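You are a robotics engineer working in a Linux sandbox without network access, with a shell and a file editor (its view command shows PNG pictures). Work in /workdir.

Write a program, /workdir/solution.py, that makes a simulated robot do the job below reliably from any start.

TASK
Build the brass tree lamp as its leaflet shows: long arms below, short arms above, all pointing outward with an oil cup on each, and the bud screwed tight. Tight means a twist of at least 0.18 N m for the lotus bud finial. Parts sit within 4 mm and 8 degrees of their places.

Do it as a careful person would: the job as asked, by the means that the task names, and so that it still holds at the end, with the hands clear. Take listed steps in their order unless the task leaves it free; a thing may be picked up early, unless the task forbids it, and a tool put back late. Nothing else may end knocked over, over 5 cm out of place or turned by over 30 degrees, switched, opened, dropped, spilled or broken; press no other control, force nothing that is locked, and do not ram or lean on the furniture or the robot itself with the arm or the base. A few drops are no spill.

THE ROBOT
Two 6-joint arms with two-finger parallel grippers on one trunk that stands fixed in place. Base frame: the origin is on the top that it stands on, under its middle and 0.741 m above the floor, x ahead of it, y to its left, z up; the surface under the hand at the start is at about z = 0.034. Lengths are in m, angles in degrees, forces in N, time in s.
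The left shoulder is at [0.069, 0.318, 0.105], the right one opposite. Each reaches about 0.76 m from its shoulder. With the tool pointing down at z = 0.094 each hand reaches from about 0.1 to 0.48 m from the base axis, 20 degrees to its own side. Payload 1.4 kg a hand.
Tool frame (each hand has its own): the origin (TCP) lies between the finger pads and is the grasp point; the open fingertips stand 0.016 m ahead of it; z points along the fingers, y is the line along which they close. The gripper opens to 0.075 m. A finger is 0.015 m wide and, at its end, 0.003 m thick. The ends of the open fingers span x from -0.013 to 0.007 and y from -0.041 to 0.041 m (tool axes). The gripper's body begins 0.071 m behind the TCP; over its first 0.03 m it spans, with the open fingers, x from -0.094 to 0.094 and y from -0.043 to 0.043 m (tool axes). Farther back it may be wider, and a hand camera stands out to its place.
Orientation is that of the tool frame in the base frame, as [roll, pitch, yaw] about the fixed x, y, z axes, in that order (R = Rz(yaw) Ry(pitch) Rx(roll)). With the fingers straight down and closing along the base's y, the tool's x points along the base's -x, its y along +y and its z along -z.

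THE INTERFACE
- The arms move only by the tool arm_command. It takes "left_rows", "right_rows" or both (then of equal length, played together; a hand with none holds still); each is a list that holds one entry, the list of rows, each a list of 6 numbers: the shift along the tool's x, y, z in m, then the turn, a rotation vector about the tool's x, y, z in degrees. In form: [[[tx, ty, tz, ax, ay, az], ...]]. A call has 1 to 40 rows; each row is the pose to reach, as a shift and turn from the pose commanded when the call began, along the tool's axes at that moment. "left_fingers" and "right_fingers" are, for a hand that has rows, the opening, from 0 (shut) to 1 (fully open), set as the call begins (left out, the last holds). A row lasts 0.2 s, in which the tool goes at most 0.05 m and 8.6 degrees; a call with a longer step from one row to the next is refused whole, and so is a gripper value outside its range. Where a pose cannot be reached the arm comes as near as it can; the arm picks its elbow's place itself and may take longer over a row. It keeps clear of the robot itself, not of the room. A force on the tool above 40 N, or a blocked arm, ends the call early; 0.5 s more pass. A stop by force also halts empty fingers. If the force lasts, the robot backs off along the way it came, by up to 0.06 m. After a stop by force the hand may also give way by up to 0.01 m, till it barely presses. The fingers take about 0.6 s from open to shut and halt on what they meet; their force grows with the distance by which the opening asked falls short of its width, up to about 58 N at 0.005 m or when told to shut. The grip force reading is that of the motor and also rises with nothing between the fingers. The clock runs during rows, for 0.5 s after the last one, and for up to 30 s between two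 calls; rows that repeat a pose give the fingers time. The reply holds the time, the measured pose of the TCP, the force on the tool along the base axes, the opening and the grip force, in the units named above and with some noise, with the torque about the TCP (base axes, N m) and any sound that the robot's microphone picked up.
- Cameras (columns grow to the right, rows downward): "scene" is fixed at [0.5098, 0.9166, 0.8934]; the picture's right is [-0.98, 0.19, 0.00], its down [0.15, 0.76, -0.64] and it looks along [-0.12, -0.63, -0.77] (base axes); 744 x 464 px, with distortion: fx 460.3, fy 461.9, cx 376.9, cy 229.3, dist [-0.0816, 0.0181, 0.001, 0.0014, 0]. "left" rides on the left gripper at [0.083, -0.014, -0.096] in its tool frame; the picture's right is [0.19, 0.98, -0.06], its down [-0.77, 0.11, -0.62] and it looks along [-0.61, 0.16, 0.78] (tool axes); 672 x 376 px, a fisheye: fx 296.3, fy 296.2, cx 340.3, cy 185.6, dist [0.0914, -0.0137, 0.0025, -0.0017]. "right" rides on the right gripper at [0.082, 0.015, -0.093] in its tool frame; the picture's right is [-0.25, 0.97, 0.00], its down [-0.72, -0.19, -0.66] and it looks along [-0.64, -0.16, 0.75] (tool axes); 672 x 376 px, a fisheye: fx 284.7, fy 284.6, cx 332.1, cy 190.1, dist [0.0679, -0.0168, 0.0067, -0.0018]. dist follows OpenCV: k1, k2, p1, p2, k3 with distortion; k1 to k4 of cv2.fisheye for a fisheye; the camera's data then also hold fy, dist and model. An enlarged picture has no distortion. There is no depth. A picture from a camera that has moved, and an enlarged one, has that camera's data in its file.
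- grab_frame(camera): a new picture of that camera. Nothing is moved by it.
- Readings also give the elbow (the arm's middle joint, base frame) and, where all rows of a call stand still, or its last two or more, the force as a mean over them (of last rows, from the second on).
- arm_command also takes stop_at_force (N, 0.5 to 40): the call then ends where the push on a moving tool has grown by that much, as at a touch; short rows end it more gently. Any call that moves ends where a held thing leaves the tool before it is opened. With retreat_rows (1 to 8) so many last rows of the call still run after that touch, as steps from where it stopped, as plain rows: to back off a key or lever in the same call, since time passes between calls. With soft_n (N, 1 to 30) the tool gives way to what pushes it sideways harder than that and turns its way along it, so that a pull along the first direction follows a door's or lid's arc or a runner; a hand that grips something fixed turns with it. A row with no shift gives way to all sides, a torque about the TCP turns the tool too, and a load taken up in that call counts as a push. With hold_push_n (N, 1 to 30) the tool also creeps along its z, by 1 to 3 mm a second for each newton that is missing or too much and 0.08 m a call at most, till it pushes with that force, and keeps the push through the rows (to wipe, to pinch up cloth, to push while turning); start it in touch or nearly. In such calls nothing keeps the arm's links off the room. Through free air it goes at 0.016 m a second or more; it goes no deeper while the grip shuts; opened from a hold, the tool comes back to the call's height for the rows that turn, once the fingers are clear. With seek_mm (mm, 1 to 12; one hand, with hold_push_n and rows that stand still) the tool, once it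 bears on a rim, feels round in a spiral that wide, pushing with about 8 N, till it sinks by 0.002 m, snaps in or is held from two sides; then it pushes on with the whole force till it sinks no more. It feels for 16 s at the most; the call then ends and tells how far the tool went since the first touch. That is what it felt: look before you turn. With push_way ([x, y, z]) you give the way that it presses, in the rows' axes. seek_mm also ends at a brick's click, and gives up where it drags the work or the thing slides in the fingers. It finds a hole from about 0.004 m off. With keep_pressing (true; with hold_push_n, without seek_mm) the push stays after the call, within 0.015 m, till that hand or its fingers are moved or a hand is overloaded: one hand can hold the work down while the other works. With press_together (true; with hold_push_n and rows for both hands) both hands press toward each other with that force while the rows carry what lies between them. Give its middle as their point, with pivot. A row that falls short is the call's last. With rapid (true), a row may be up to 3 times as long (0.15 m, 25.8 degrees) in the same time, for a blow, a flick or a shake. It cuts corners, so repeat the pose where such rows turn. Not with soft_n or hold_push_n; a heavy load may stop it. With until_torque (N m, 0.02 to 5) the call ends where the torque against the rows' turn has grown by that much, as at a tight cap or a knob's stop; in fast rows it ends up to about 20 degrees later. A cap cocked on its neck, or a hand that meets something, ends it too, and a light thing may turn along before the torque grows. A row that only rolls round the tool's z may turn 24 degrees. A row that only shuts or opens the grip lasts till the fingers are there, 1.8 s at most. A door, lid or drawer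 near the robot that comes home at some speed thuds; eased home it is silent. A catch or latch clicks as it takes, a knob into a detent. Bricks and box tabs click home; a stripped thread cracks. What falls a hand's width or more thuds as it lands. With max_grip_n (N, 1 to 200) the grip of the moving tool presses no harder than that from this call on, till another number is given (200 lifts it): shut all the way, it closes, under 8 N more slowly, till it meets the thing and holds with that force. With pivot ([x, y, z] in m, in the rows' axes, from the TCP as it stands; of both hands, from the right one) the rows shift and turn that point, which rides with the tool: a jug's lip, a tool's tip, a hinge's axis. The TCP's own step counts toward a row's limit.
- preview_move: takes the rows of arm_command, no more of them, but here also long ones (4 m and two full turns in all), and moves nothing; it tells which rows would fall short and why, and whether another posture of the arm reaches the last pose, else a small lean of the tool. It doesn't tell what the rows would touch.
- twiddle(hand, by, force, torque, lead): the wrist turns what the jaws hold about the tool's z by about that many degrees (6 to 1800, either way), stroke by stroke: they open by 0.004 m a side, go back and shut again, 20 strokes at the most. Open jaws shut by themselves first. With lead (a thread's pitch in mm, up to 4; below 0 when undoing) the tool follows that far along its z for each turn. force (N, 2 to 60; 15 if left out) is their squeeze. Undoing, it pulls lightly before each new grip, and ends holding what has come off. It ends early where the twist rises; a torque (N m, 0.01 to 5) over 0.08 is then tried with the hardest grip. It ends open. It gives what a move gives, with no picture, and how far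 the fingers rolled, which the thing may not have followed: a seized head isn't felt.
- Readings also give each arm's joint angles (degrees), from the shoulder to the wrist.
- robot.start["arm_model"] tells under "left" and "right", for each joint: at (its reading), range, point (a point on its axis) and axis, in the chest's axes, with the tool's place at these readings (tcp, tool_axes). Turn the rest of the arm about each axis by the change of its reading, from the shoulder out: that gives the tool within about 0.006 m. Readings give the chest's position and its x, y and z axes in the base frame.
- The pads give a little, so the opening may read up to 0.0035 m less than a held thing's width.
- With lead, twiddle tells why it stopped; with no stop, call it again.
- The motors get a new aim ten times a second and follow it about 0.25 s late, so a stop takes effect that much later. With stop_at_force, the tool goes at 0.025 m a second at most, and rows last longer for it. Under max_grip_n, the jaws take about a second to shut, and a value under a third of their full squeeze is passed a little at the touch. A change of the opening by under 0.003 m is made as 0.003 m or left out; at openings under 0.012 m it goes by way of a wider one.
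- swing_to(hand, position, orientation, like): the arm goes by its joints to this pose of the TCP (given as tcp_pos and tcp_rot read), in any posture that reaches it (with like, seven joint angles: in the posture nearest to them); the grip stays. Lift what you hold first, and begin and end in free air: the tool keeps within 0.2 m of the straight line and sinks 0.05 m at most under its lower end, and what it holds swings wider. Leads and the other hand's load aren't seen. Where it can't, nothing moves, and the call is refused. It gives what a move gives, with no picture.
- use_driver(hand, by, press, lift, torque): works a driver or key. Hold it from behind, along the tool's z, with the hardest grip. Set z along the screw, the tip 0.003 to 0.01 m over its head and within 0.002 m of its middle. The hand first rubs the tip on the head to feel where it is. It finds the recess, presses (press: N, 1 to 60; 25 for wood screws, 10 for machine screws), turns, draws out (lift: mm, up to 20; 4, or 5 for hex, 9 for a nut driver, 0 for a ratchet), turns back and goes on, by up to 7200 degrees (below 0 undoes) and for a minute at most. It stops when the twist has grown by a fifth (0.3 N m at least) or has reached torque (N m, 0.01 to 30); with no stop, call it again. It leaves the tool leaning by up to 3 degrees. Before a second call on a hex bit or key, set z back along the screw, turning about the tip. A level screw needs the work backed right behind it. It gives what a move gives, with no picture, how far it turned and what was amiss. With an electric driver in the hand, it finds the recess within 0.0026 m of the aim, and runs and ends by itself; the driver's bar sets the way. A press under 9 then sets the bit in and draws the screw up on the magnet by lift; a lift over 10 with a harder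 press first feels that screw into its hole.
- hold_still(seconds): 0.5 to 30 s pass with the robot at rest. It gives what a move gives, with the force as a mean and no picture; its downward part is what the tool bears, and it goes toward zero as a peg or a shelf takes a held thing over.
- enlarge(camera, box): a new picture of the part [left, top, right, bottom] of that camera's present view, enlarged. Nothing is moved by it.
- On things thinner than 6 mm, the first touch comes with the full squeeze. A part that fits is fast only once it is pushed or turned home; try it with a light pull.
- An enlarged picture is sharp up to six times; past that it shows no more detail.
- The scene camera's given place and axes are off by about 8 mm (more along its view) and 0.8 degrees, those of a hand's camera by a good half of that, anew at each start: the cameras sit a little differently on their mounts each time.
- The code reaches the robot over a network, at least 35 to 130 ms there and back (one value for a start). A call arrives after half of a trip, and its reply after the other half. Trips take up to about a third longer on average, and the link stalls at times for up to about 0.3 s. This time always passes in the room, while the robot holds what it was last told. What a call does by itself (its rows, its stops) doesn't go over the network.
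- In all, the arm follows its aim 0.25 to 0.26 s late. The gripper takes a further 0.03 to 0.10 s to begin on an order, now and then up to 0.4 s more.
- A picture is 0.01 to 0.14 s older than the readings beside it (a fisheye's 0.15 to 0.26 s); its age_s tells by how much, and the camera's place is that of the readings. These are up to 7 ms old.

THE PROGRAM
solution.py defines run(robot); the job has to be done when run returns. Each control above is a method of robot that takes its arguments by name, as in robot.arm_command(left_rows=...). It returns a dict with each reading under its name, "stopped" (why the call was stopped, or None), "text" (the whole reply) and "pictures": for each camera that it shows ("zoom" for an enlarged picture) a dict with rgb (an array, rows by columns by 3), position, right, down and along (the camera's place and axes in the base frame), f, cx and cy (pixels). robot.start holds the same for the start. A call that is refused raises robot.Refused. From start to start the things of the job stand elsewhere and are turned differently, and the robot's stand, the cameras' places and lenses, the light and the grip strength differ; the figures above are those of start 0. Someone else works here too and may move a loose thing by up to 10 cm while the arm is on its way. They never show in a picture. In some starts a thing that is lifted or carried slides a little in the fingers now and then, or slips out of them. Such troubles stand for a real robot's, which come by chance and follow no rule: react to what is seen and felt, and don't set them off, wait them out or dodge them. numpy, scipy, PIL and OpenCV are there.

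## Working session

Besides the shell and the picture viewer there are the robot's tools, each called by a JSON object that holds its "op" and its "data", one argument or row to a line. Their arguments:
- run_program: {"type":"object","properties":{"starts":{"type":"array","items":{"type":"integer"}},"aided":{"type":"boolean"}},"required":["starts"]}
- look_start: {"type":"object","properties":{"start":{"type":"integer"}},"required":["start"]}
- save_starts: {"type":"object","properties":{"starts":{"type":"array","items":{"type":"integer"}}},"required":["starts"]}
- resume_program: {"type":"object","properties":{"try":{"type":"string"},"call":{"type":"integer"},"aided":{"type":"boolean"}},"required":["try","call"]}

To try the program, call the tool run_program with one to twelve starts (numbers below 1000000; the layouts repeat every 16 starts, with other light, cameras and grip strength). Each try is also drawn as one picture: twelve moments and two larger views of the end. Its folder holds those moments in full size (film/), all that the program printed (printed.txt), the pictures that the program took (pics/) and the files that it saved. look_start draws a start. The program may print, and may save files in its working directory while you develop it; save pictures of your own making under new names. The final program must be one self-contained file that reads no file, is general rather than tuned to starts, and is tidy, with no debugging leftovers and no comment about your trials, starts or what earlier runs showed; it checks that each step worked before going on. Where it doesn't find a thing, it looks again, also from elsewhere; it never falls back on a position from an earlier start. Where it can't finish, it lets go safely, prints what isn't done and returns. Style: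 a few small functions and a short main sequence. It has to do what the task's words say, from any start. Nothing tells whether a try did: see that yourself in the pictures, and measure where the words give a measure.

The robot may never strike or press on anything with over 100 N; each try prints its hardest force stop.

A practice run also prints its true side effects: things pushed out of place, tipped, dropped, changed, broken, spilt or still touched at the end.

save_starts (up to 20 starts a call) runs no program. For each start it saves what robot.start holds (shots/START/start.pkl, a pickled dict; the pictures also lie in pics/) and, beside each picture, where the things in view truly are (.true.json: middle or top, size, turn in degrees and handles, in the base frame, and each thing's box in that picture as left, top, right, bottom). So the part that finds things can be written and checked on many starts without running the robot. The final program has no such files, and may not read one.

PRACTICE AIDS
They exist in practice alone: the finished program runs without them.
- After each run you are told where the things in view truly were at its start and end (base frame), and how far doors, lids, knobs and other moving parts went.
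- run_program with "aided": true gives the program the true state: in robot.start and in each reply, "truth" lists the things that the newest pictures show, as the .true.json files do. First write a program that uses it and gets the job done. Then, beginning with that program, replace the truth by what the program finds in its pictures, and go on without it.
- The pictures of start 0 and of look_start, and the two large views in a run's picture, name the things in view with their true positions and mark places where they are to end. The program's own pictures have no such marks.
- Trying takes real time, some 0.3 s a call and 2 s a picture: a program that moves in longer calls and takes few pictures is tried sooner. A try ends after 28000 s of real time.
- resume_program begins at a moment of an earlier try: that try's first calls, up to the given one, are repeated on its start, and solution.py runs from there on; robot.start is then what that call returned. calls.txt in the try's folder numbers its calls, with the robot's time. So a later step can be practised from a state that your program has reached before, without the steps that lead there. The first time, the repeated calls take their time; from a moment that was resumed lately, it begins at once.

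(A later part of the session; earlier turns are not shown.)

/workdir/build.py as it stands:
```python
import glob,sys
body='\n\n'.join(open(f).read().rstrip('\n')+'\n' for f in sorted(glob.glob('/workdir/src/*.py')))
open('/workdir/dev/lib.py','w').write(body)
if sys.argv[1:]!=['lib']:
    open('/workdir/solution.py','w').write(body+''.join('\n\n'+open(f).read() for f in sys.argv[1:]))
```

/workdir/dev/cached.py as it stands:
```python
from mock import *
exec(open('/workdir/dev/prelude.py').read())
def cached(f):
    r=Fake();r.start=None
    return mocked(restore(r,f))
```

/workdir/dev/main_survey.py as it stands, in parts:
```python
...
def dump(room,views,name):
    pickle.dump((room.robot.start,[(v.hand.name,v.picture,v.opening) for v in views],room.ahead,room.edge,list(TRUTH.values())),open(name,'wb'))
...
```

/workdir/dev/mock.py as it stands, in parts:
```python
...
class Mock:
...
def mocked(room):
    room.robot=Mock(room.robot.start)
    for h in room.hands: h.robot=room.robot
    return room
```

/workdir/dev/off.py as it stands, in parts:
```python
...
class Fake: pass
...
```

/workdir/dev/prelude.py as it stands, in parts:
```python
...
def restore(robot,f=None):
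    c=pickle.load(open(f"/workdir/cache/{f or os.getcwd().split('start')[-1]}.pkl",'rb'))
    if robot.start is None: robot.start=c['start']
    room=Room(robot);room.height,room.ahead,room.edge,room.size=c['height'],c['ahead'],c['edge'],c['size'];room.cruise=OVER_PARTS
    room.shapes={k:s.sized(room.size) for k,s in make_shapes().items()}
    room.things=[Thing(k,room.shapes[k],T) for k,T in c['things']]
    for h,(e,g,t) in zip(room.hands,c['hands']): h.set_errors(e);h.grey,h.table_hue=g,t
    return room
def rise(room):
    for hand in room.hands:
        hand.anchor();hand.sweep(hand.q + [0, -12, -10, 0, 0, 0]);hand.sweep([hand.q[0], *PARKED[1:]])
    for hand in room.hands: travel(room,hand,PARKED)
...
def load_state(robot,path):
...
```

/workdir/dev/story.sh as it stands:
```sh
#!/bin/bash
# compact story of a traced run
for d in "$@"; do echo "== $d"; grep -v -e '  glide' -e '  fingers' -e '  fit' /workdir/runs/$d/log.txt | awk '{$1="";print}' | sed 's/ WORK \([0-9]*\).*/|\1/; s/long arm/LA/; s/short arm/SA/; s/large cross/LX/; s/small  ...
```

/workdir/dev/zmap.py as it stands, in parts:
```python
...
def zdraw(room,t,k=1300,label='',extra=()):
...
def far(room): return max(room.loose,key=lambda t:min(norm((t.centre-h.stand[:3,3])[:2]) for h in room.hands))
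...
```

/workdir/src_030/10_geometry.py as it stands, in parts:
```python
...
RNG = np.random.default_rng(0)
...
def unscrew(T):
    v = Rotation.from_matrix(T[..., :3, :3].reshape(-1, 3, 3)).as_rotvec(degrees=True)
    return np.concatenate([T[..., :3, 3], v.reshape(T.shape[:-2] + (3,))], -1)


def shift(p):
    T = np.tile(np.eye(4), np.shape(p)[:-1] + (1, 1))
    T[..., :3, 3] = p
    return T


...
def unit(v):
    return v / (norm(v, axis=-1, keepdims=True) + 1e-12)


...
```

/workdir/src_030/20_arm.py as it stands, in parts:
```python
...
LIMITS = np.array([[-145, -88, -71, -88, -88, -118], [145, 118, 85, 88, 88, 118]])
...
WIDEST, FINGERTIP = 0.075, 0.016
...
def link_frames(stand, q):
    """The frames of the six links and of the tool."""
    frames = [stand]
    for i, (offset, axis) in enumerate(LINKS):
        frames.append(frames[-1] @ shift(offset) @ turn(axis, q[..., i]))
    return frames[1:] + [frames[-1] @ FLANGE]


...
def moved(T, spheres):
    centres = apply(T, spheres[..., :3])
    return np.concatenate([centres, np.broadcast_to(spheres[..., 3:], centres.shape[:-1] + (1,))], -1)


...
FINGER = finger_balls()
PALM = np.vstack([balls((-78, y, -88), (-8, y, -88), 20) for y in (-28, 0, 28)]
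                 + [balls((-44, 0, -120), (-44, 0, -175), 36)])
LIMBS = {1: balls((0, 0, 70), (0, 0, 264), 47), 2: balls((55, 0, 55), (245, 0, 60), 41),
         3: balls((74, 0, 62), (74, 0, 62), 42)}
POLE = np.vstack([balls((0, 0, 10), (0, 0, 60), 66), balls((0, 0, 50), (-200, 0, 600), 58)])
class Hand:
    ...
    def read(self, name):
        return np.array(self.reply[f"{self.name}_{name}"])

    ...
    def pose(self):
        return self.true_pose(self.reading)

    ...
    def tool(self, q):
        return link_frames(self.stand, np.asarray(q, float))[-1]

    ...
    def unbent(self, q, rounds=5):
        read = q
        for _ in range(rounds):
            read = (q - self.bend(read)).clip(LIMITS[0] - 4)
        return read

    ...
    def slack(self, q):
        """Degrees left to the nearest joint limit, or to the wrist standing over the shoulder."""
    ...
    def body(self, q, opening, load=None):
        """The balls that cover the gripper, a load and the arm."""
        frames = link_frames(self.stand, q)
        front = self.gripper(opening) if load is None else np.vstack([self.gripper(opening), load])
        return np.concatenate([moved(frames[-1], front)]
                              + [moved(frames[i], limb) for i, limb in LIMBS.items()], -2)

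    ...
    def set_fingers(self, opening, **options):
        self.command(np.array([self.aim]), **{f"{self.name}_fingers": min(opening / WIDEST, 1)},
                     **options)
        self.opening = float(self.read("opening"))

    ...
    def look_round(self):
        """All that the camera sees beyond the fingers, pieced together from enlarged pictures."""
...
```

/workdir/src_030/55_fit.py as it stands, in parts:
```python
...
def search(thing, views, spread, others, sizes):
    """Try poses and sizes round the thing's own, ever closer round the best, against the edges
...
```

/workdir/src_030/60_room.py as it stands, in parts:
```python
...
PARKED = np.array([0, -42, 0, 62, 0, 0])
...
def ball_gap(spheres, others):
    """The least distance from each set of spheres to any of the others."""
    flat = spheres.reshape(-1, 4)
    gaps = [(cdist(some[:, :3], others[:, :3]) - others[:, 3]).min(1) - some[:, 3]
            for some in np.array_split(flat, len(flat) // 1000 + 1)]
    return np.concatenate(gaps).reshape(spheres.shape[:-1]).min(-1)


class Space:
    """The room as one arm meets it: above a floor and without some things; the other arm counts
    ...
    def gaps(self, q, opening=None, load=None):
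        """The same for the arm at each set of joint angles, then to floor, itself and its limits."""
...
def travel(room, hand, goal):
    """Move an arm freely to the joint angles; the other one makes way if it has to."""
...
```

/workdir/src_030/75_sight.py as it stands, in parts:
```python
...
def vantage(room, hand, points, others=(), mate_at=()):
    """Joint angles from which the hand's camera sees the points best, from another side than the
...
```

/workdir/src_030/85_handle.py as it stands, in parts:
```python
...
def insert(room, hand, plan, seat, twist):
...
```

```bash
cd /workdir && sed -i "s/-e '  fit'/-e '  fit' -e '  TEXT'/; s/cut -c1-150/cut -c1-60/" dev/story.sh; dev/story.sh 030_start18 030_start17| cut -c1-1500; for s in 16 18 21; do echo $s; grep -h 'TEXT.*out of reach' runs/030_start$s/log.txt | sed 's/.*TEXT ..\([a-z]*\) hand.*(row [0-9]*: \([^)]*\)).*\(\[[^]]*\] \[[^]]*\]\)$/\1 \2 \3/; s/the arm would meet //'; done; grep -h TEXT runs/030_start*/log.txt | grep -v 'out of reach' | sed 's/.*TEXT \(\[[^]]*\]\).*/\1/; s/[0-9.]\+/N/g' | cut -c1-220 | sort | uniq -c
```

```text
== 030_start18
|1,shelve SA,L:SA,put_down L |2,shelve LA,drag L LA |3,look_about,L:LX,insL |4,L:LA,insL |5,L:LA,ho,insR,!!LA is not on its seat |6,insR,!!LA is not where it should be |7,review_lamp,look_about,inspect LA,L:LA,ho,ho,!!R arm was stopped: stopped in row 12 (right hand): the fo |8,put_down R,R:LA,ho,!!L arm finds no free way,!!fingers missed the LA |9,ho,insL |10,shelve LA,drag L LA |11,look_about,shelve LA,drag L LA |12,look_about,shelve LA,drag L LA,!!LA is not where it should be |13,look_about,shelve LA,drag L LA |14,look_about,shelve LA,drag L LA |15,look_about,L:LA,!!LA has moved |16,shelve LA,drag L LA |17,look_about,!!L arm was stopped: out of reach,shelve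 LA,drag L LA |18,look_about,shelve LA,drag L LA |19,look_about,L:LA,ho,ho,insL |20,R:cup,insR |21,R:cup,!!R arm was stopped: out of reach |22,L:cup,insL |23,R:cup,!!R arm was stopped: out of reach |24,R:cup,!!R arm was stopped: out of reach |25,L:cup,insL |26,R:cup,!!R arm was stopped: out of reach |27,R:cup,insR |28,L:spacer,insL |29,L:SX,insL |30,L:SA,insL |31,R:SA,ho,insL,!!L arm finds no free way |32,R:SA,ho,insL |33,L:SA,ho,insR |34,R:cup,!!R arm was stopped: out of reach |35,L:cup,insL |36,R:cup,!!R arm was stopped: out of reach |37,R:cup,!!R arm was stopped: out of reach |38,R:cup,!!R arm was stopped: out of reach |39,R:cup,!!R arm was stopped: out of reach |40,R:cup,!!R arm was stopped: out of reach |41,L:cup,insL,!!cup is not on its seat |42,review_lamp,look_about,inspect cup,inspect SA,inspect cup,R:cup,insR |
== 030_start17
|1,shelve cup,L:cup,!!cup is not where it should be |2,look_about,shelve cup,L:cup,put_down L |3,R:LX,ho,ho,insR |4,L:LA,ho,insR |5,L:LA,ho,insR |6,L:LA,ho,ho,insL |7,L:LA,ho,ho,ho,ho,!!no grip brings the LA to its place |8,insL |9,R:cup,insR |10,L:cup,insL |11,L:cup,insL |12,R:cup,ho,ho,insR |13,L:spacer,insL |14,L:SX,insL |15,R:SA,ho,insL |16,R:SA,ho,insL |17,R:SA,ho,insL,!!L arm finds no free way |18,R:SA,ho,insL |19,L:cup,insL,!!L arm finds no free way |20,L:cup,insL |21,L:cup,insL |22,L:cup,ho,insR |23,L:bud,insL,!!bud does not slide on |24,insL |25,screw_down |26,review_lamp,look_about,inspect LA,
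16
right the other arm; short by 0.004 m and 1.0 degrees [66.1, 1.1, 7.9, 46.2, 0.8, -96.4] [-36.7, 51.4, -48.2, 56.9, 15.0, -27.2]
right the other arm; short by 0.007 m and 3.0 degrees [68.5, -1.5, 3.9, 46.6, -1.6, -75.9] [-36.7, 51.4, -48.2, 56.9, 15.0, -27.2]
right the other arm; short by 0.008 m and 8.0 degrees [68.4, -1.5, 3.9, 46.6, -1.6, -75.9] [-36.7, 51.4, -48.2, 56.9, 15.0, -27.2]
left the other arm; short by 0.015 m and 3.0 degrees [-14.9, 15.8, 27.4, -24.2, -38.9, -60.5] [48.3, 24.9, -32.6, 31.1, 35.6, -76.9]
right the other arm; short by 0.035 m and 6.0 degrees [48.3, 24.9, -32.6, 31.1, 35.6, -76.9] [-14.9, 15.7, 27.4, -24.2, -38.8, -60.5]
right the other arm; short by 0.033 m and 4.0 degrees [48.3, 24.9, -32.6, 31.1, 35.6, -76.9] [-14.9, 15.7, 27.4, -24.2, -38.8, -60.5]
18
left the arm can't take that pose from this posture; short by 0.013 m and 1.0 degrees [-31.0, 50.6, -68.4, 74.3, 65.2, 91.2] [-0.1, -42.1, 0.2, 61.7, 0.2, -0.4]
right the robot's body; short by 0.007 m and 0.0 degrees [75.2, 30.4, 8.7, 4.7, 21.6, -19.7] [0.5, -42.0, 0.2, 61.5, -0.7, -0.1]
right the robot's body; short by 0.004 m and 1.0 degrees [75.0, 28.7, 10.1, 5.1, 22.0, -19.5] [-0.1, -42.2, 0.3, 61.5, 0.0, 0.0]
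right the robot's body; short by 0.004 m and 0.0 degrees [75.0, 29.5, 9.3, 5.2, 22.3, -20.1] [-0.1, -42.2, 0.3, 61.5, 0.0, 0.0]
right the robot's body; short by 0.003 m and 1.0 degrees [74.7, 29.1, 9.4, 5.5, 23.0, -20.5] [0.9, -41.9, 0.4, 61.5, -1.1, 0.7]
right the robot's body; short by 0.008 m and 0.0 degrees [74.9, 30.6, 8.2, 5.5, 23.0, -20.8] [0.6, -42.3, 0.5, 62.1, -0.6, 0.7]
right the robot's body; short by 0.009 m and 0.0 degrees [74.7, 30.4, 8.4, 5.8, 23.2, -21.2] [-0.2, -42.2, 0.2, 61.5, 0.4, -0.3]
right the robot's body; short by 0.003 m and 0.0 degrees [74.7, 30.2, 8.0, 6.6, 23.5, -21.6] [-0.4, -42.2, 0.2, 61.5, 0.7, -0.4]
right the robot's body; short by 0.004 m and 0.0 degrees [74.7, 29.9, 8.6, 6.1, 23.6, -21.7] [-0.2, -42.2, 0.2, 61.5, 0.4, -0.3]
right the robot's body; short by 0.004 m and 0.0 degrees [74.6, 29.9, 8.5, 6.5, 23.9, -21.8] [-0.2, -42.2, 0.3, 61.5, 0.4, -0.3]
right the robot's body; short by 0.011 m and 0.0 degrees [74.6, 30.7, 7.7, 6.6, 24.2, -22.1] [-0.4, -42.2, 0.3, 61.5, 0.7, -0.4]
21
right the other arm; short by 0.003 m and 1.0 degrees [77.8, 39.3, -3.2, 3.6, 2.0, -1.6] [0.8, -41.9, 0.1, 61.6, -1.2, 0.7]
right the other arm; short by 0.005 m and 1.0 degrees [77.3, 39.7, -3.4, 3.5, 4.1, -3.3] [1.1, -41.8, -0.1, 62.0, -0.9, -0.0]
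right the other arm; short by 0.005 m and 1.0 degrees [79.4, 39.7, -3.6, 4.0, -5.5, 4.8] [1.6, -42.0, 0.3, 62.1, -1.5, 1.1]
right the other arm; short by 0.007 m and 0.0 degrees [79.7, 38.3, -2.3, 4.1, -5.9, 4.8] [0.2, -41.7, -0.1, 61.6, -0.5, 0.4]
    360 ['hardest press of base, trunk or arm so far: N N']
      1 ['heard: thud', 'stops so far: N, the hardest at N N', 'stopped in row N (left hand): the held thing left the tool; the commanded pose is now the measured one']
      1 ['stopped in row N (left hand): the held thing left the tool; the commanded pose is now the measured one']
      4 ['stopped in row N (left hand): the torque grew by the amount asked; the commanded pose is now the measured one']
      1 ['stops so far: N, the hardest at N N', 'stopped in row N (right hand): the force on the tool passed its limit at N N (the readings are from after the stop) (hand on the other arm); the commanded pose is now the measured
    846 ['stops so far: N, the hardest at N N']
      4 ['the left forearm leant on something, up to N N', 'hardest press of base, trunk or arm so far: N N']
      1 ['the left forearm leant on something, up to N N', 'heard: thud', 'hardest press of base, trunk or arm so far: N N']
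      1 ['the left forearm leant on something, up to N N']
```

```bash
cd /workdir && grep -n -m1 -B22 -A3 'hand on the other' runs/030_start18/log.txt | cut -c1-170 | sed 's/  */ /g'; grep -h 'leant' runs/030_start21/log.txt | cut -c1-200; cat > /tmp/c.py <<'E'
import sys;sys.path.insert(0,'/workdir/dev')
from cached import *
def names(h): return ['finger']*(2*len(FINGER))+['palm']*(len(PALM)-3)+['wristmotor']*3+['cam']*(len(h.palm)-len(PALM))+sum([[f'limb{i}']*len(l) for i,l in LIMBS.items()],[])
for f,ql,qr in [(18,[-6.8,-59.2,58.6,-9.7,-70.1,-26.9],[64.3,-7.8,18.2,-15.6,-27.7,93.5]),(16,[-36.7, 51.4, -48.2, 56.9, 15.0, -27.2],[66.1, 1.1, 7.9, 46.2, 0.8, -96.4]),(16,[-36.7, 51.4, -48.2, 56.9, 15.0, -27.2],[68.5, -1.5, 3.9, 46.6, -1.6, -75.9]),(16,[-14.9, 15.8, 27.4, -24.2, -38.9, -60.5],[48.3, 24.9, -32.6, 31.1, 35.6, -76.9]),(18,PARKED,[75.2, 30.4, 8.7, 4.7, 21.6, -19.7]),(21,PARKED,[77.8, 39.3, -3.2, 3.6, 2.0, -1.6]),(21,PARKED,[79.7, 38.3, -2.3, 4.1, -5.9, 4.8]),(20,PARKED,[65,-15,58,56,-10,-35])]:
    room=cached(f);L,R=room.hands;a=np.vstack([L.body(np.array(ql,float),.03),L.base,POLE]);b=R.body(np.array(qr,float),.03)
    na=names(L)+['base']*len(L.base)+['pole']*len(POLE);nb=names(R)
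    D=cdist(a[:,:3],b[:,:3])-a[:,3:]-b[:,3];best={}
    for i,j in zip(*np.nonzero(D<.09)): best[na[i],nb[j]]=min(best.get((na[i],nb[j]),1),D[i,j])
    print(f,'tcp',L.tool(ql)[:3,3].round(3),R.tool(qr)[:3,3].round(3),[(k,round(v*1e3)) for k,v in sorted(best.items(),key=lambda x:x[1])[:5]])
E
cd dev; python3 /tmp/c.py
```

```text
169- 610 fit48 long arm q0.90 [4.3 1.3 0.2] [ 2.1 -1.7 0.2] large cross q0.90 [4.7 2.4 0.1] [ 0.9 -1.2 0.3]
170- 612 pick left long arm
171- 617 fingers left 21.0 -> 21.0 0.0 F [ 0.4 1.3 -1.2]
172- 622 fit49 long arm q0.84 [-1. -0.5 -1.7] [-0.2 0. 0.5]
173- 625 glide settle [-0.1 0.3 -0.9] [-0.1 0. 0. ] z28.4 F [-1. -0.5 0.2] T [ 0.03 0. -0.01]
174- 626 glide settle [0.5 0.3 0.5] [ 0. -0.2 0.1] z29.8 F [-2.8 -0.2 -0.5] T [-0.01 0. 0. ]
175- 628 glide pick [0.6 0.9 0.8] [ 0.1 -0.4 -0.1] z8.6 F [ 2.2 -0.2 3.2] T [0.01 0. 0. ]
176- 630 fit50 long arm q0.88 [1.1 2.5 0.3] [ 0.1 -0.6 -0.1]
177- 631 fingers left 0.0 -> 6.9 55.4 F [1.3 0. 2.2]
178- 636 glide pick [-0.1 -0.5 0.8] [-0.2 0.2 -0.1] z79.6 F [ 0. -0.3 0.3] T [-0.04 0.02 0.02]
179- 638 fit51 long arm q0.81 [ 0.5 -0.5 0.2] [-0.2 -0.6 1.1]
180- 638 hand_over long arm left
181- 639 fingers right 33.0 -> 33.3 0.0 F [-1. 0.3 -0.5]
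182- 654 fit52 long arm q0.83 [-1.2 1.8 -0.5] [ 2.5 0.7 -0.8]
183- 658 glide settle [ 0.2 -0. 0.7] [-0.1 0.1 0. ] z334.3 F [-0.2 0. -0.3] T [0. 0. 0.01]
184- 660 glide hand_over [ 0.7 -0.1 0. ] [-0. 0. 0.1] z333.3 F [-0.6 0.3 0. ] T [-0.02 -0.01 0. ]
185- 661 fingers right 0.0 -> 19.2 55.5 F [ 0.7 1.4 -0.4]
186- 664 fingers left 15.9 -> 15.9 0.0 F [-0.3 0.2 -0.1]
187- 668 glide hand_over [ 0.2 1. -0.8] [ 0. 0.2 -0.1] z273.5 F [-0.1 1.4 0.6] T [-0.02 -0.04 0. ]
188- 671 fit53 long arm q0.88 [ 1. -0. -0.6] [-0. 0.1 -0.3]
189- 671 hand_over long arm right
190- 672 fingers left 20.0 -> 19.8 0.0 F [0.2 0.3 0.5]
191: 676 SETBACK the right arm was stopped: stopped in row 12 (right hand): the force on the tool passed its limit at 50 N (the readings are from after the stop) (hand on
192- 676 TEXT ['stops so far: 1, the hardest at 50 N', 'stopped in row 12 (right hand): the force on the tool passed its limit at 50 N (the readings are from after th
193- 676 WORK 8 t 518.3 cpu 88
194- 676 put_down right
3281     TEXT ['the left forearm leant on something, up to 30 N'] [1.1, 72.4, -53.9, 9.2, 4.4, 64.7] [1.5, -41.7, -0.5, 62.0, -1.4, 0.1]
3294     TEXT ['the left forearm leant on something, up to 35 N', 'hardest press of base, trunk or arm so far: 35 N'] [0.8, 72.9, -53.9, 9.3, 4.2, 65.0] [1.6, -41.7, -0.5, 62.0, -1.5, 0.1]
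3309     TEXT ['the left forearm leant on something, up to 36 N', 'hardest press of base, trunk or arm so far: 35 N'] [0.0, 73.7, -53.4, 8.7, 4.3, 65.1] [1.6, -41.7, -0.5, 62.0, -1.5, 0.1]
3321     TEXT ['the left forearm leant on something, up to 6 N', 'hardest press of base, trunk or arm so far: 35 N'] [0.0, 73.6, -53.4, 9.0, 4.2, 64.9] [1.5, -41.7, -0.5, 62.0, -1.4, 0.1]
3337     TEXT ['the left forearm leant on something, up to 14 N', 'hardest press of base, trunk or arm so far: 35 N'] [0.3, 75.8, -55.7, 10.3, 4.1, 64.8] [1.5, -41.7, -0.5, 62.0, -1.4, 0.1]
3346     TEXT ['the left forearm leant on something, up to 5 N', 'heard: thud', 'hardest press of base, trunk or arm so far: 35 N'] [8.1, 55.0, -22.6, -6.7, -2.9, 69.0] [1.5, -41.7, -0.5, 62.0, -1.4, 
18 tcp [0.19 0.12 0.28] [0.3  0.11 0.41] [(('finger', 'cam'), 59), (('palm', 'cam'), 69), (('finger', 'palm'), 80), (('finger', 'finger'), 87)]
16 tcp [ 0.52 -0.02  0.09] [0.27 0.07 0.2 ] [(('limb1', 'finger'), 38), (('limb2', 'palm'), 42), (('limb2', 'limb3'), 45), (('limb2', 'finger'), 47), (('limb1', 'palm'), 47)]
16 tcp [ 0.52 -0.02  0.09] [0.25 0.06 0.23] [(('limb1', 'finger'), 33), (('limb2', 'finger'), 42), (('limb2', 'palm'), 50), (('limb1', 'palm'), 60), (('limb2', 'wristmotor'), 77)]
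16 tcp [0.48 0.05 0.16] [0.4  0.17 0.34] [(('limb3', 'finger'), 29), (('limb2', 'finger'), 49), (('wristmotor', 'finger'), 72), (('palm', 'cam'), 82), (('finger', 'cam'), 84)]
18 tcp [0.26 0.3  0.39] [0.15 0.22 0.03] [(('base', 'finger'), 31), (('base', 'palm'), 46), (('limb1', 'finger'), 69), (('limb1', 'palm'), 74), (('base', 'wristmotor'), 80)]
21 tcp [0.26 0.3  0.39] [0.18 0.27 0.03] [(('base', 'finger'), 17), (('base', 'palm'), 20), (('base', 'wristmotor'), 47), (('base', 'cam'), 49), (('limb1', 'palm'), 57)]
21 tcp [0.26 0.3  0.39] [0.18 0.26 0.03] [(('base', 'finger'), 16), (('base', 'palm'), 16), (('base', 'cam'), 39), (('base', 'wristmotor'), 41), (('limb1', 'palm'), 53)]
20 tcp [0.26 0.3  0.39] [ 0.15 -0.23  0.01] []
```

```bash
cd /workdir && sed -n '3281,3281p' runs/030_start21/log.txt >/dev/null; grep -n -m1 -B16 -A14 'leant' runs/030_start21/log.txt | grep -v TEXT | cut -c1-130 | sed 's/  */ /g'; cat > dev/states.py <<'E'
"""python3 states.py RUN kind n0 n1 : map of how the far part moved over WORK states"""
from zmap import *
run=sys.argv[1];ims=[]
for n in map(int,sys.argv[2:]):
    r=Fake();r.start=None
    room=mocked(load_state(r,f'/workdir/runs/{run}/state{n}.pkl'));t=far(room)
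    if not ims: c=copy(t)
    h=room.hands[0];im=zdraw(room,c,label=f'{n}',extra=[[(h.pose@shift(FINGERTIP*Z))[:3,3],(h.pose@shift(-.07*Z))[:3,3]]]);ims.append(cv2.resize(im,(330,330),interpolation=cv2.INTER_AREA))
while len(ims)%5: ims.append(0*ims[0])
cv2.imwrite('/workdir/view/m.png',np.vstack([np.hstack(ims[i:i+5]) for i in range(0,len(ims),5)])[...,::-1])
E
cd dev; python3 states.py 030_start21 2 3 4 5 6 7 8 9 10 12 13 14 15 40 41
```

```text
889-3206 WORK 39 t 2538.3 cpu 412
890-3208 pick left cup
891-3214 fingers left 52.0 -> 51.7 0.1 F [-1.3 0.1 0. ]
892-3217 fit198 cup q0.01 [2.1 5.6 0.9] [-0.1 0.1 0.1]
893-3217 fit199 cup q0.01 [1.6 7.2 0.9] [ 0.1 0.2 -0.1]
894-3217 fit200 cup q0.02 [1.9 8. 1. ] [1.3 0.4 0.1]
895-3217 fit201 cup q0.02 [1.8 8.2 1. ] [1.5 0.4 0.2]
896-3217 fit202 cup q0.13 [42.2 17.1 9.3] [ 4.2 -0. -1.3]
897-3217 fit203 cup q0.13 [39.3 20.1 9.4] [-0.8 -4.8 -3.1]
898-3217 SETBACK the cup is not where it should be
899-3217 WORK 40 t 2550.3 cpu 414
900-3217 look_about
901-3252 shelve cup
902-3259 drag left cup
903-3265 fingers left 0.0 -> 0.0 44.3 F [0. 0.3 0.5]
904-3269 fit204 cup q0.96 [ 1.4 2.1 -2.9] [ 0.5 1.1 -0.4]
906-3281 glide settle [0.9 7.9 8.8] [-0.1 -0.7 0.8] z37.1 F [-1.2 2.3 1.6] T [0.03 0.04 0.01]
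908-3294 glide settle [0.8 4.4 2.9] [ 0.1 -0.1 0.2] z31.3 F [-3.8 2.1 2. ] T [-0.02 -0.01 -0.01]
910-3309 glide settle [ 0.3 -4.8 -8.5] [ 0.2 0.6 -0.4] z19.9 F [-1.8 1.1 0.2] T [ 0.03 0.02 -0.03]
912-3321 glide settle [-0.2 -5.8 -8.9] [-0. 0.8 -0.5] z19.4 F [2.2 0.1 0.1] T [ 0.01 0.01 -0.02]
914-3337 glide drag [-0.7 -1.8 -6.1] [-0.1 0.6 -0.2] z5.5 F [ 1.3 0.5 -0.6] T [ 0.02 0. -0.02]
917-3346 glide drag [-1.3 -7.4 -5.5] [-0.1 0.3 -0.5] z56.1 F [ 0.4 -0.6 0. ] T [-0.01 -0.03 -0.01]
918-3346 WORK 41 t 2615.6 cpu 425
919-3346 look_about
```

View /workdir/view/m.png

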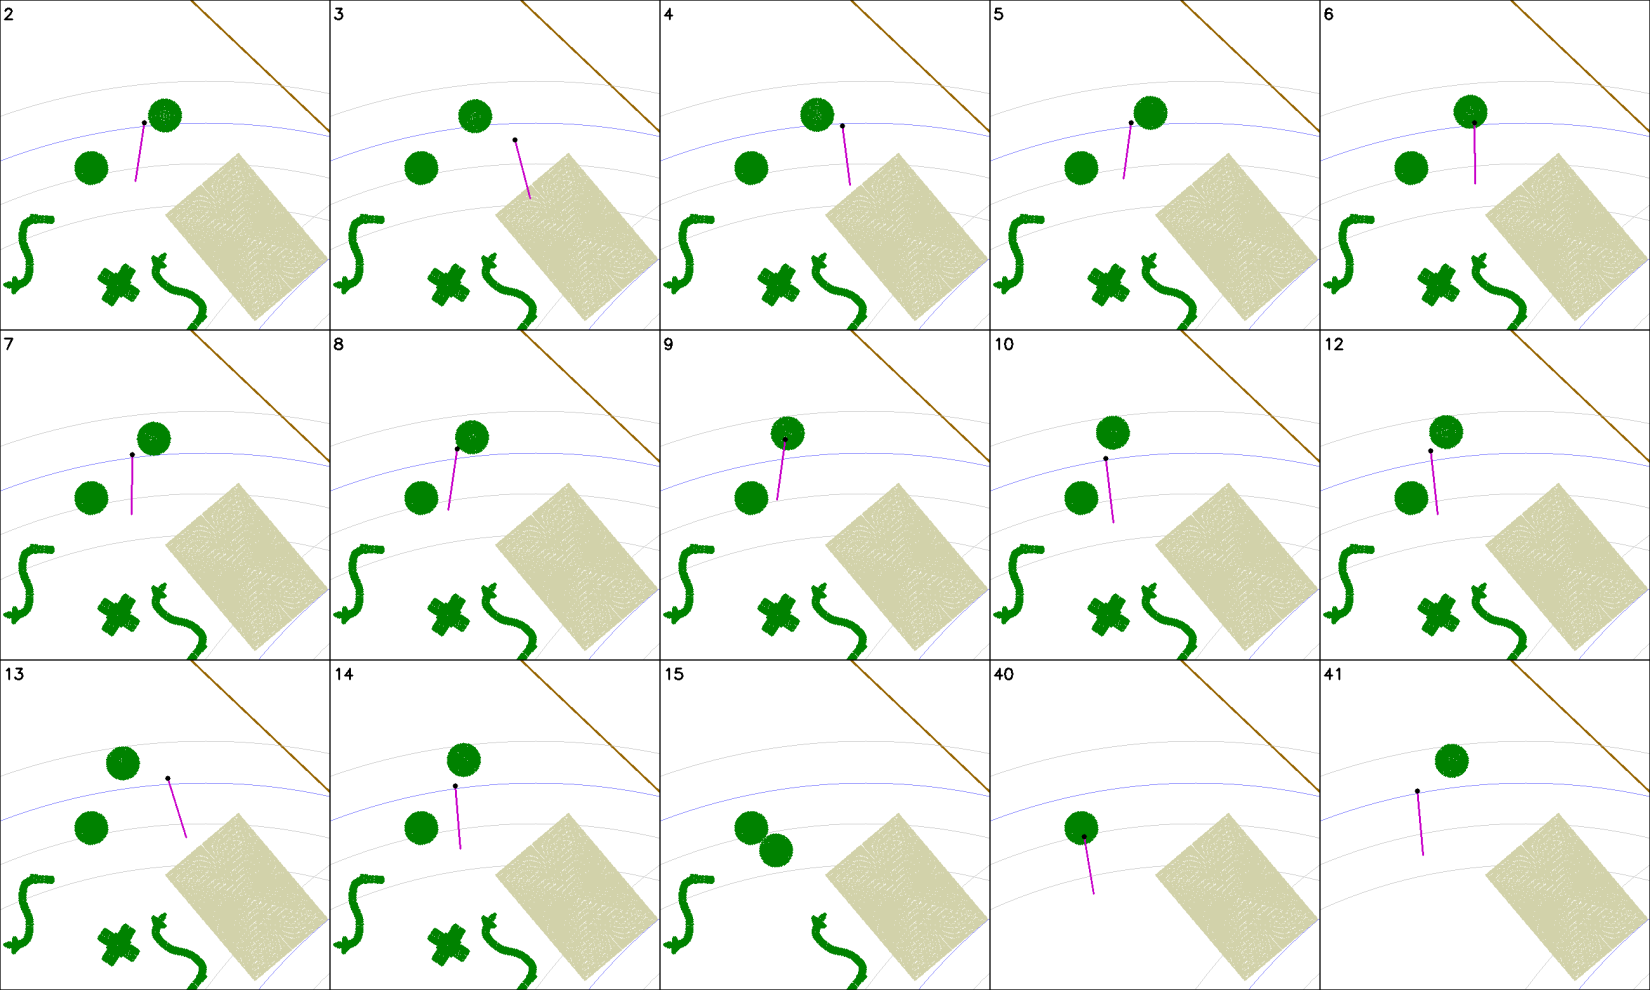

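```bash
cd /workdir && cat > dev/main_p.py <<'E'
import re
def run(robot):
    room=restore(robot);rise(room);L,R=room.hands;out=[];pics=[]
    def probe(h,goal):
        q=np.linspace(h.q,goal,300);sp=Space(room,h,-1);sp.things=cKDTree([-Z])
        body=h.body(q,h.opening);m=h.mate
        g=np.minimum(ball_gap(body,np.vstack([m.body(m.q,m.opening),m.base,POLE])),sp.gaps(q)[:,2:4].min(1))
        if not (g<-.0).any() or h.slack(q).min()<2: return
        j=np.argmax(g<-.0);i=np.nonzero(g[:j]>.09)[0]
        if not len(i): return
        i=i[-1];qs=np.vstack([np.linspace(q[0],q[i],9)[1:],np.linspace(q[i],q[j],31)[1:]])
        rows=unscrew(inv(h.aim)@h.tool(h.unbent(qs)))
        try: t=robot.preview_move(**{h.name+'_rows':[rows.tolist()]})['text']
        except robot.Refused as e: return
        out.append((h.name,qs,h.opening,m.q,m.opening,t));return True
    def many(h,n,f=lambda T:True):
        k=0
        for _ in range(200000):
            g=RNG.uniform(*.9*LIMITS);T=h.tool(g)
            if T[2,3]<.01 or T[0,3]<-.02 or not f(T): continue
            b=h.body(g,h.opening)
            if (b[:,2]-b[:,3]).min()<room.height: continue
            k+=bool(probe(h,g))
            if k>=n: break
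    for o in (.02,.055):
        R.set_fingers(o)
        many(R,25,lambda T:norm(T[:3,3]-[.12,.25,.02])<.12)
        many(R,20,lambda T:norm(T[:3,3]-[.1,-.28,.02])<.16)
    R.set_fingers(.02);L.set_fingers(.02)
    for ql in ([-36.7, 35, -48.2, 40, 15.0, -27.2],[-25, 5, 17, -24.2, -38.9, -60.5],[-70, -10, 20, 10, 50, 60.5],[-20,45,-55,10,0,0]):
        travel(room,L,np.array(ql,float))
        b=L.body(L.q,L.opening)
        many(R,40,lambda T:cdist(b[::5,:3],T[None,:3,3]).min()<.15 or cdist(b[-12:,:3],T[None,:3,3]).min()<.15)
        F=link_frames(L.stand,L.q);pts=np.array([f[:3,3] for f in F[1:5]]);eyes=[]
        for k in range(2):
            travel(room,R,vantage(room,R,pts[1:2]+.1*Z*0,eyes,[L.q]));v=R.look_round();eyes.append(v.eye)
            pics.append((v.rgb,v.pose,v.f,v.centre,L.q))
        travel(room,R,PARKED)
    pickle.dump((out,pics),open('probe.pkl','wb'));print(len(out),out[0][-1][:400])
E
python3 build.py dev/prelude.py dev/main_p.py
```

```text
(no output)
```

{"op": "run_program", "data": {
  "starts": [20],
  "aided": true
}}

```text
start 20: the program crashed; ended at 114 s after 14 calls; force stops 0; side effects: none; picture: runs/031_start20/film.png
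truly, at the start (base frame, m): lamp foot middle [0.304, 0.093, 0.089], turned -100.0 degrees; large cross middle [0.324, -0.034, 0.002], turned -67.0 degrees; long lamp arm middle [0.338, 0.197, -0.001], turned -169.0 degrees; oil cup middle [0.214, 0.495, 0.007], turned 126.0 degrees; long lamp arm middle [0.207, 0.177, -0.001], turned -73.0 degrees; oil cup middle [0.113, 0.061, 0.007], turned -30.0 degrees; long lamp arm middle [0.529, 0.215, -0.001], turned 11.0 degrees; oil cup middle [0.563, 0.289, 0.007], turned -138.0 degrees; long lamp arm middle [0.205, 0.348, -0.001], turned 12.0 degrees; oil cup middle [0.219, 0.39, 0.007], turned 13.0 degrees; small cross middle [0.5, 0.5, 0.002], turned 10.0 degrees; short lamp arm middle [0.404, -0.334, -0.001], turned 123.0 degrees; oil cup middle [0.508, 0.06, 0.007], turned 9.0 degrees; short lamp arm middle [0.443, -0.125, 0.028], turned 3.0 degrees; oil cup middle [0.278, -0.23, 0.007], turned -9.0 degrees; short lamp arm middle [0.306, -0.117, -0.001], turned 1.0 degrees
truly, at the end (base frame, m): lamp foot middle [0.304, 0.093, 0.089], turned -100.0 degrees; large cross middle [0.324, -0.034, 0.002], turned -67.0 degrees; long lamp arm middle [0.338, 0.197, -0.001], turned -169.0 degrees; oil cup middle [0.214, 0.495, 0.007], turned 126.0 degrees; long lamp arm middle [0.207, 0.177, -0.001], turned -73.0 degrees; long lamp arm middle [0.529, 0.215, -0.001], turned 11.0 degrees; oil cup middle [0.563, 0.289, 0.007], turned -138.0 degrees; long lamp arm middle [0.205, 0.348, -0.001], turned 12.0 degrees; oil cup middle [0.219, 0.39, 0.007], turned 13.0 degrees; small cross middle [0.5, 0.5, 0.002], turned 10.0 degrees; short lamp arm middle [0.404, -0.334, -0.001], turned 123.0 degrees; oil cup middle [0.508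, 0.06, 0.007], turned 9.0 degrees; short lamp arm middle [0.443, -0.125, 0.028], turned 3.0 degrees; oil cup middle [0.278, -0.23, 0.007], turned -9.0 degrees; short lamp arm middle [0.306, -0.117, -0.001], turned 1.0 degrees; oil cup middle [0.575, -0.161, 0.007], turned 37.0 degrees
Traceback (most recent call last):
  File "solution.py", line 2088, in run
    travel(room,R,vantage(room,R,pts[1:2]+.1*Z*0,eyes,[L.q]));v=R.look_round();eyes.append(v.eye)
    ~~~~~~^^^^^^^^^^^^^^^^^^^^^^^^^^^^^^^^^^^^^^^^^^^^^^^^^^^
  File "solution.py", line 1193, in travel
    hand.follow(route)
    ~~~~~~~~~~~^^^^^^^
  File "solution.py", line 318, in follow
    self.sweep(goal)
    ~~~~~~~~~~^^^^^^
  File "solution.py", line 312, in sweep
    self.play(self.tool(np.stack([np.interp(marks, total, a) for a in q.T], -1)))
    ~~~~~~~~~^^^^^^^^^^^^^^^^^^^^^^^^^^^^^^^^^^^^^^^^^^^^^^^^^^^^^^^^^^^^^^^^^^^^
  File "solution.py", line 275, in play
    self.command(aims[i:i + 20], **options)
    ~~~~~~~~~~~~^^^^^^^^^^^^^^^^^^^^^^^^^^^
  File "solution.py", line 289, in command
    raise Setback(f"the {self.name} arm was stopped: {self.reply['stopped'] or 'out of reach'}")
<run_path>.Setback: the right arm was stopped: out of reach
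```

```bash
cd /workdir && python3 - <<'E'
s=open('dev/main_p.py').read()
i=s.index("        F=link_frames(L.stand,L.q)")
s=s[:i]+'''        pickle.dump((out,pics),open('probe.pkl','wb'))
    print(len(out),out[0][-1][:400])
    for ql in ([0,45,-50,10,0,60],[-45,20,-10,20,0,-60]):
        try:
            travel(room,R,PARKED);travel(room,L,np.array(ql,float))
            pts=np.array([f[:3,3] for f in link_frames(L.stand,L.q)[2:4]]);eyes=[]
            for k in range(2):
                travel(room,R,vantage(room,R,pts,eyes,[L.q+[-8,0,0,0,0,0],L.q+[0,-6,0,0,0,0],L.q]));v=R.look_round();eyes.append(v.eye)
                pics.append((v.rgb,v.pose,v.f,v.centre,L.q))
        except Setback as e: print(e,R.reply['text'][-300:])
    pickle.dump((out,pics),open('probe.pkl','wb'))
'''
open('dev/main_p.py','w').write(s)
E
python3 build.py dev/prelude.py dev/main_p.py
```

```text
(no output)
```

{"op": "run_program", "data": {
  "starts": [20],
  "aided": true
}}

```text
start 20: the program crashed; ended at 179 s after 15 calls; force stops 0; side effects: none; picture: runs/032_start20/film.png
truly, at the start (base frame, m): lamp foot middle [0.304, 0.093, 0.089], turned -100.0 degrees; large cross middle [0.324, -0.034, 0.002], turned -67.0 degrees; long lamp arm middle [0.338, 0.197, -0.001], turned -169.0 degrees; oil cup middle [0.214, 0.495, 0.007], turned 126.0 degrees; long lamp arm middle [0.207, 0.177, -0.001], turned -73.0 degrees; oil cup middle [0.113, 0.061, 0.007], turned -30.0 degrees; long lamp arm middle [0.529, 0.215, -0.001], turned 11.0 degrees; oil cup middle [0.563, 0.289, 0.007], turned -138.0 degrees; long lamp arm middle [0.205, 0.348, -0.001], turned 12.0 degrees; oil cup middle [0.219, 0.39, 0.007], turned 13.0 degrees; small cross middle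 [0.5, 0.5, 0.002], turned 10.0 degrees; short lamp arm middle [0.404, -0.334, -0.001], turned 123.0 degrees; oil cup middle [0.508, 0.06, 0.007], turned 9.0 degrees; short lamp arm middle [0.443, -0.125, 0.028], turned 3.0 degrees; oil cup middle [0.278, -0.23, 0.007], turned -9.0 degrees; short lamp arm middle [0.306, -0.117, -0.001], turned 1.0 degrees
truly, at the end (base frame, m): lamp foot middle [0.304, 0.093, 0.089], turned -100.0 degrees; large cross middle [0.324, -0.034, 0.002], turned -67.0 degrees; long lamp arm middle [0.338, 0.197, -0.001], turned -169.0 degrees; oil cup middle [0.214, 0.495, 0.007], turned 126.0 degrees; long lamp arm middle [0.207, 0.177, -0.001], turned -73.0 degrees; oil cup middle [0.113, 0.061, 0.007], turned -30.0 degrees; long lamp arm middle [0.529, 0.215, -0.001], turned 11.0 degrees; oil cup middle [0.563, 0.289, 0.007], turned -138.0 degrees; long lamp arm middle [0.205, 0.348, -0.001], turned 12.0 degrees; oil cup middle [0.219, 0.39, 0.007], turned 13.0 degrees; small cross middle [0.5, 0.5, 0.002], turned 10.0 degrees; short lamp arm middle [0.404, -0.334, -0.001], turned 123.0 degrees; oil cup middle [0.508, 0.06, 0.007], turned 9.0 degrees; short lamp arm middle [0.443, -0.125, 0.028], turned 3.0 degrees; oil cup middle [0.278, -0.23, 0.007], turned -9.0 degrees; short lamp arm middle [0.306, -0.117, -0.001], turned 1.0 degrees
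Traceback (most recent call last):
  File "solution.py", line 2087, in run
    print(len(out),out[0][-1][:400])
                   ~~~^^^
IndexError: list index out of range
```

```bash
cd /workdir && wc -l runs/032_start20/calls.txt && cut -c1-160 runs/032_start20/calls.txt | sed -n '6,12p'; grep -rh -m2 'preview_move' dev/*.py runs/0[01]*/solution.py 2>/dev/null | cut -c1-200 | sort -u | head -5; cat > /tmp/c.py <<'E'
import sys;sys.path.insert(0,'/workdir/dev')
from cached import *
room=cached(20);rise(room);L,R=room.hands;h=R;m=L
sp=Space(room,h,-1);print(sp.gaps(h.q[None]),ball_gap(h.body(h.q,.02),np.vstack([m.body(m.q,m.opening),m.base,POLE])))
E
cd dev; python3 /tmp/c.py
```

```text
15 runs/032_start20/calls.txt
6 9.8 s arm_command
7 11.0 s arm_command
8 12.5 s arm_command
9 43.5 s arm_command
10 74.5 s arm_command
11 75.7 s arm_command
12 79.0 s arm_command
            print(z,x,op,re.sub(r'row [\d, ]+\(','(',robot.preview_move(right_rows=[[[0,0,0.003*i,0,0,0] for i in range(1,41)]])['text']))
        try: t=robot.preview_move(**{h+'_rows':[[row(b.cmd[h],fk(h,x)).tolist() for x in Q]]})['text']
        try: t=robot.preview_move(**{h.name+'_rows':[rows.tolist()]})['text']
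    r=T(robot.preview_move,left_rows=[[[0,0,-0.2*i,0,0,0] for i in range(1,6)]]); print(r['text']); print(r.keys())
[[0.03 1.33 0.16 0.12 0.02]] 0.19162892743588578
```

```bash
cd /workdir && sed -i 's/h.slack(q).min()<2/h.slack(q[10:]).min()<0/; s/np.linspace(h.q,goal,300);sp=Space(room,h,-1);sp.things=cKDTree(\[-Z\])/np.linspace(h.q,goal,80);sp=Space(room,h,-1,room.things)/; s/for _ in range(200000):/for _ in iter(lambda t0=time.time():time.time()-t0>25,True):/' dev/main_p.py && python3 - <<'E'
s=open('/workdir/dev/main_p.py').read()
s=s.replace("        k=0\n","        k=0;G=RNG.uniform(*.9*LIMITS,(150000,6));TT=h.tool(G);ok=(TT[:,2,3]>.01)&(TT[:,0,3]>-.02)&(TT[:,2,3]<.5);it=zip(G[ok],TT[ok])\n").replace("g=RNG.uniform(*.9*LIMITS);T=h.tool(g)","g,T=next(it,(None,None))\n            if g is None: break")
open('/workdir/dev/main_p.py','w').write(s)
E
python3 build.py dev/prelude.py dev/main_p.py; cat > /tmp/c.py <<'E'
import sys,os;sys.path.insert(0,'/workdir/dev')
from cached import *
os.makedirs('/tmp/dry_start20',exist_ok=True);os.chdir('/tmp/dry_start20')
G={};exec(open('/workdir/solution.py').read(),G);m=Mock(pickle.load(open('/workdir/cache/20.pkl','rb'))['start']);m.preview_move=lambda **k:{'text':'x'}
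t=time.time();G['run'](m);print(time.time()-t)
E
OMP_NUM_THREADS=1 timeout 400 python3 /tmp/c.py 2>&1 | tail -5
```

```text
                  ~~~~~~~~^^^
  File "<string>", line 2094, in run
  File "<string>", line 362, in look_round
  File "<string>", line 345, in enlarge
AttributeError: 'Mock' object has no attribute 'enlarge'
```

```bash
cd /workdir && python3 -c "
import pickle;print(len(pickle.load(open('/tmp/dry_start20/probe.pkl','rb'))[0]))"
```

```text
250
```

{"op": "run_program", "data": {
  "starts": [20],
  "aided": true
}}

```text
start 20: the program ran to its end; ended at 115 s after 287 calls; force stops 0; side effects: none; picture: runs/033_start20/film.png
truly, at the start (base frame, m): lamp foot middle [0.304, 0.093, 0.089], turned -100.0 degrees; large cross middle [0.324, -0.034, 0.002], turned -67.0 degrees; long lamp arm middle [0.338, 0.197, -0.001], turned -169.0 degrees; oil cup middle [0.214, 0.495, 0.007], turned 126.0 degrees; long lamp arm middle [0.207, 0.177, -0.001], turned -73.0 degrees; oil cup middle [0.113, 0.061, 0.007], turned -30.0 degrees; long lamp arm middle [0.529, 0.215, -0.001], turned 11.0 degrees; oil cup middle [0.563, 0.289, 0.007], turned -138.0 degrees; long lamp arm middle [0.205, 0.348, -0.001], turned 12.0 degrees; oil cup middle [0.219, 0.39, 0.007], turned 13.0 degrees; small cross middle [0.5, 0.5, 0.002], turned 10.0 degrees; short lamp arm middle [0.404, -0.334, -0.001], turned 123.0 degrees; oil cup middle [0.508, 0.06, 0.007], turned 9.0 degrees; short lamp arm middle [0.443, -0.125, 0.028], turned 3.0 degrees; oil cup middle [0.278, -0.23, 0.007], turned -9.0 degrees; short lamp arm middle [0.306, -0.117, -0.001], turned 1.0 degrees
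truly, at the end (base frame, m): lamp foot middle [0.304, 0.093, 0.089], turned -100.0 degrees; large cross middle [0.324, -0.034, 0.002], turned -67.0 degrees; long lamp arm middle [0.338, 0.197, -0.001], turned -169.0 degrees; oil cup middle [0.214, 0.495, 0.007], turned 126.0 degrees; long lamp arm middle [0.207, 0.177, -0.001], turned -73.0 degrees; oil cup middle [0.113, 0.061, 0.007], turned -30.0 degrees; long lamp arm middle [0.529, 0.215, -0.001], turned 11.0 degrees; oil cup middle [0.563, 0.289, 0.007], turned -138.0 degrees; long lamp arm middle [0.205, 0.348, -0.001], turned 12.0 degrees; oil cup middle [0.219, 0.39, 0.007], turned 13.0 degrees; small cross middle [0.5, 0.5, 0.002], turned 10.0 degrees; short lamp arm middle [0.404, -0.334, -0.001], turned 123.0 degrees; oil cup middle [0.508, 0.06, 0.007], turned 9.0 degrees; short lamp arm middle [0.443, -0.125, 0.028], turned 3.0 degrees; oil cup middle [0.278, -0.23, 0.007], turned -9.0 degrees; short lamp arm middle [0.306, -0.117, -0.001], turned 1.0 degrees
250 every row is in reach
```

```bash
cd /workdir/dev && export OMP_NUM_THREADS=1 && cat > probe.py <<'E'
from cached import *
import re
room=cached(20);L,R=room.hands
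out,pics=pickle.load(open('/workdir/runs/033_start20/probe.pkl','rb'))
def names(h): return ['finger']*(2*len(FINGER))+['palm']*(len(PALM)-3)+['wm']*3+['cam']*(len(h.palm)-len(PALM))+sum([[f'l{i}']*len(l) for i,l in LIMBS.items()],[])
data=[]
for n,qs,o,mq,mo,t in out:
    m=re.search(r'\(row (\d+): ([^;)]*)',t);k=int(m[1])-1 if m else len(qs)
    data.append((qs,k,m and m[2],o,mq,mo))
def pairs(q,o,mq,mo):
    a=np.vstack([L.body(mq,mo),L.base,POLE,R.base]);b=R.body(q,o)[:-sum(map(len,LIMBS.values()))];b=R.body(q,o)
    nb2=len(L.base)-30;na=names(L)+['base']*nb2+['plate']*30+['pole']*len(POLE)+['own']*nb2+['ownplate']*30;nb=names(R)
    D=cdist(a[:,:3],b[:,:3])-a[:,3:]-b[:,3];D[-len(R.base):,-sum(map(len,LIMBS.values())):]=1;best={}
    for i,j in zip(*np.nonzero(D<.1)): best[na[i],nb[j]]=min(best.get((na[i],nb[j]),1),D[i,j])
    return best
if __name__=='__main__':
    print(Counter(d[2] for d in data));S={}
    for qs,k,why,o,mq,mo in data:
        b=pairs(qs[min(k,len(qs)-1)],o,mq,mo)
        if b: key=min(b,key=b.get);S.setdefault((str(why)[-10:],)+key,[]).append(round(b[key]*1e3))
    for k,v in sorted(S.items()): print(*k,sorted(v))
    ims=[]
    for rgb,pose,f,c,q in pics:
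        im=rgb.copy();b=moved(inv(pose),np.vstack([L.body(q,.02)[2*len(FINGER):],L.base[:2]]));mask=np.zeros(im.shape[:2],np.uint8)
        rim=unit(RNG.normal(size=(300,3)))
        for s in b[b[:,2]>.08]:
            p=s[:3]+s[3]*rim;cv2.fillConvexPoly(mask,cv2.convexHull((p[:,:2]/p[:,2:]*f+c).astype(np.int32)),1)
        cv2.drawContours(im,cv2.findContours(mask,cv2.RETR_LIST,cv2.CHAIN_APPROX_NONE)[0],-1,(255,0,0),1);ims.append(cv2.resize(im,None,fx=.65,fy=.65,interpolation=cv2.INTER_AREA))
    cv2.imwrite('/workdir/view/m.png',np.vstack([np.hstack(ims[:2]),np.hstack(ims[2:])])[...,::-1])
E
python3 probe.py
```

```text
Counter({None: 155, 'the arm would meet the other arm': 83, "the arm would meet the robot's body": 12})
 other arm base cam [-1, 3]
 other arm base finger [-10, -6, -6, -5, -3, 0, 1, 2, 3, 3, 5, 6, 7, 10]
 other arm base palm [-6, -1, 4, 8, 10, 13]
 other arm cam finger [9]
 other arm finger wm [9, 13]
 other arm l1 finger [9, 33, 48]
 other arm l1 palm [7, 25]
 other arm l2 cam [-2, -1, 5, 7, 10, 15]
 other arm l2 finger [-5, -2, -2, -1, 1, 1, 2, 2, 4, 5, 6, 7, 11, 11, 12, 12, 13, 15, 17, 17, 22, 23, 28]
 other arm l2 l3 [6, 10]
 other arm l2 palm [-7, -5, 19]
 other arm l3 finger [-3, 0, 1, 1, 2, 7, 7, 11]
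 other arm l3 l2 [-1, 4]
 other arm l3 l3 [-3]
 other arm palm finger [-4]
 other arm palm wm [-3]
 other arm wm finger [-4, -4, -3, 1, 6, 9]
None base cam [-9, -3, -3, -3, 0]
None base finger [-7, -6, -5, -3, -2]
None base palm [-2, -1]
None base wm [-9, -2]
None cam finger [-8, -7, -3, -3, -3, -2, -1, -1, -1, -1, -1, -1, 0, 0]
None cam l3 [-4, 0, 0]
None cam palm [-5, -5, -2, -1]
None cam wm [-4]
None finger cam [-7, -4, -4, -4, -3, -2, -2, -1, -1, -1, -1, 0]
None finger finger [-5, -4, -4, -4, -3, -3, -2, -2, -2, -1, -1, 0, 0, 0]
None finger palm [-6, -4, -3, -2, -2, -1, 0, 0]
None l1 finger [-1]
None l1 l3 [-3, -1]
None l2 cam [-3, -2]
None l2 finger [-3, 0]
None l2 l3 [-1]
None l2 palm [-7, -6, -2, -1]
None l3 cam [-2]
None l3 finger [-8, -6, -4, -4, -3, -3, -1, -1, -1, -1, 0]
None l3 wm [-2]
None own cam [-3, -2, -2, -2, -2, -2, -1, -1, 0, 0, 6, 7, 9, 14, 15, 17, 20, 20, 22, 22, 27, 28, 28]
None own finger [-3, 29]
None own palm [-3, -1, 0, 0]
None palm cam [-6, -6, -5, -3, -2, -2, -1, -1, -1, -1, -1, 0]
None palm finger [-3, -2, -1, -1, -1, 0, 0]
None palm l3 [-1]
None palm palm [-4]
None pole cam [-4]
None pole finger [-1]
None pole l2 [-6, -6, 0]
None pole l3 [-6]
None pole wm [-3, -1]
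None wm finger [-3, -1]
bot's body own finger [-1, -1, 0, 3, 6, 16, 22, 29]
bot's body own palm [4]
bot's body plate finger [2, 21]
bot's body pole l2 [2]
```

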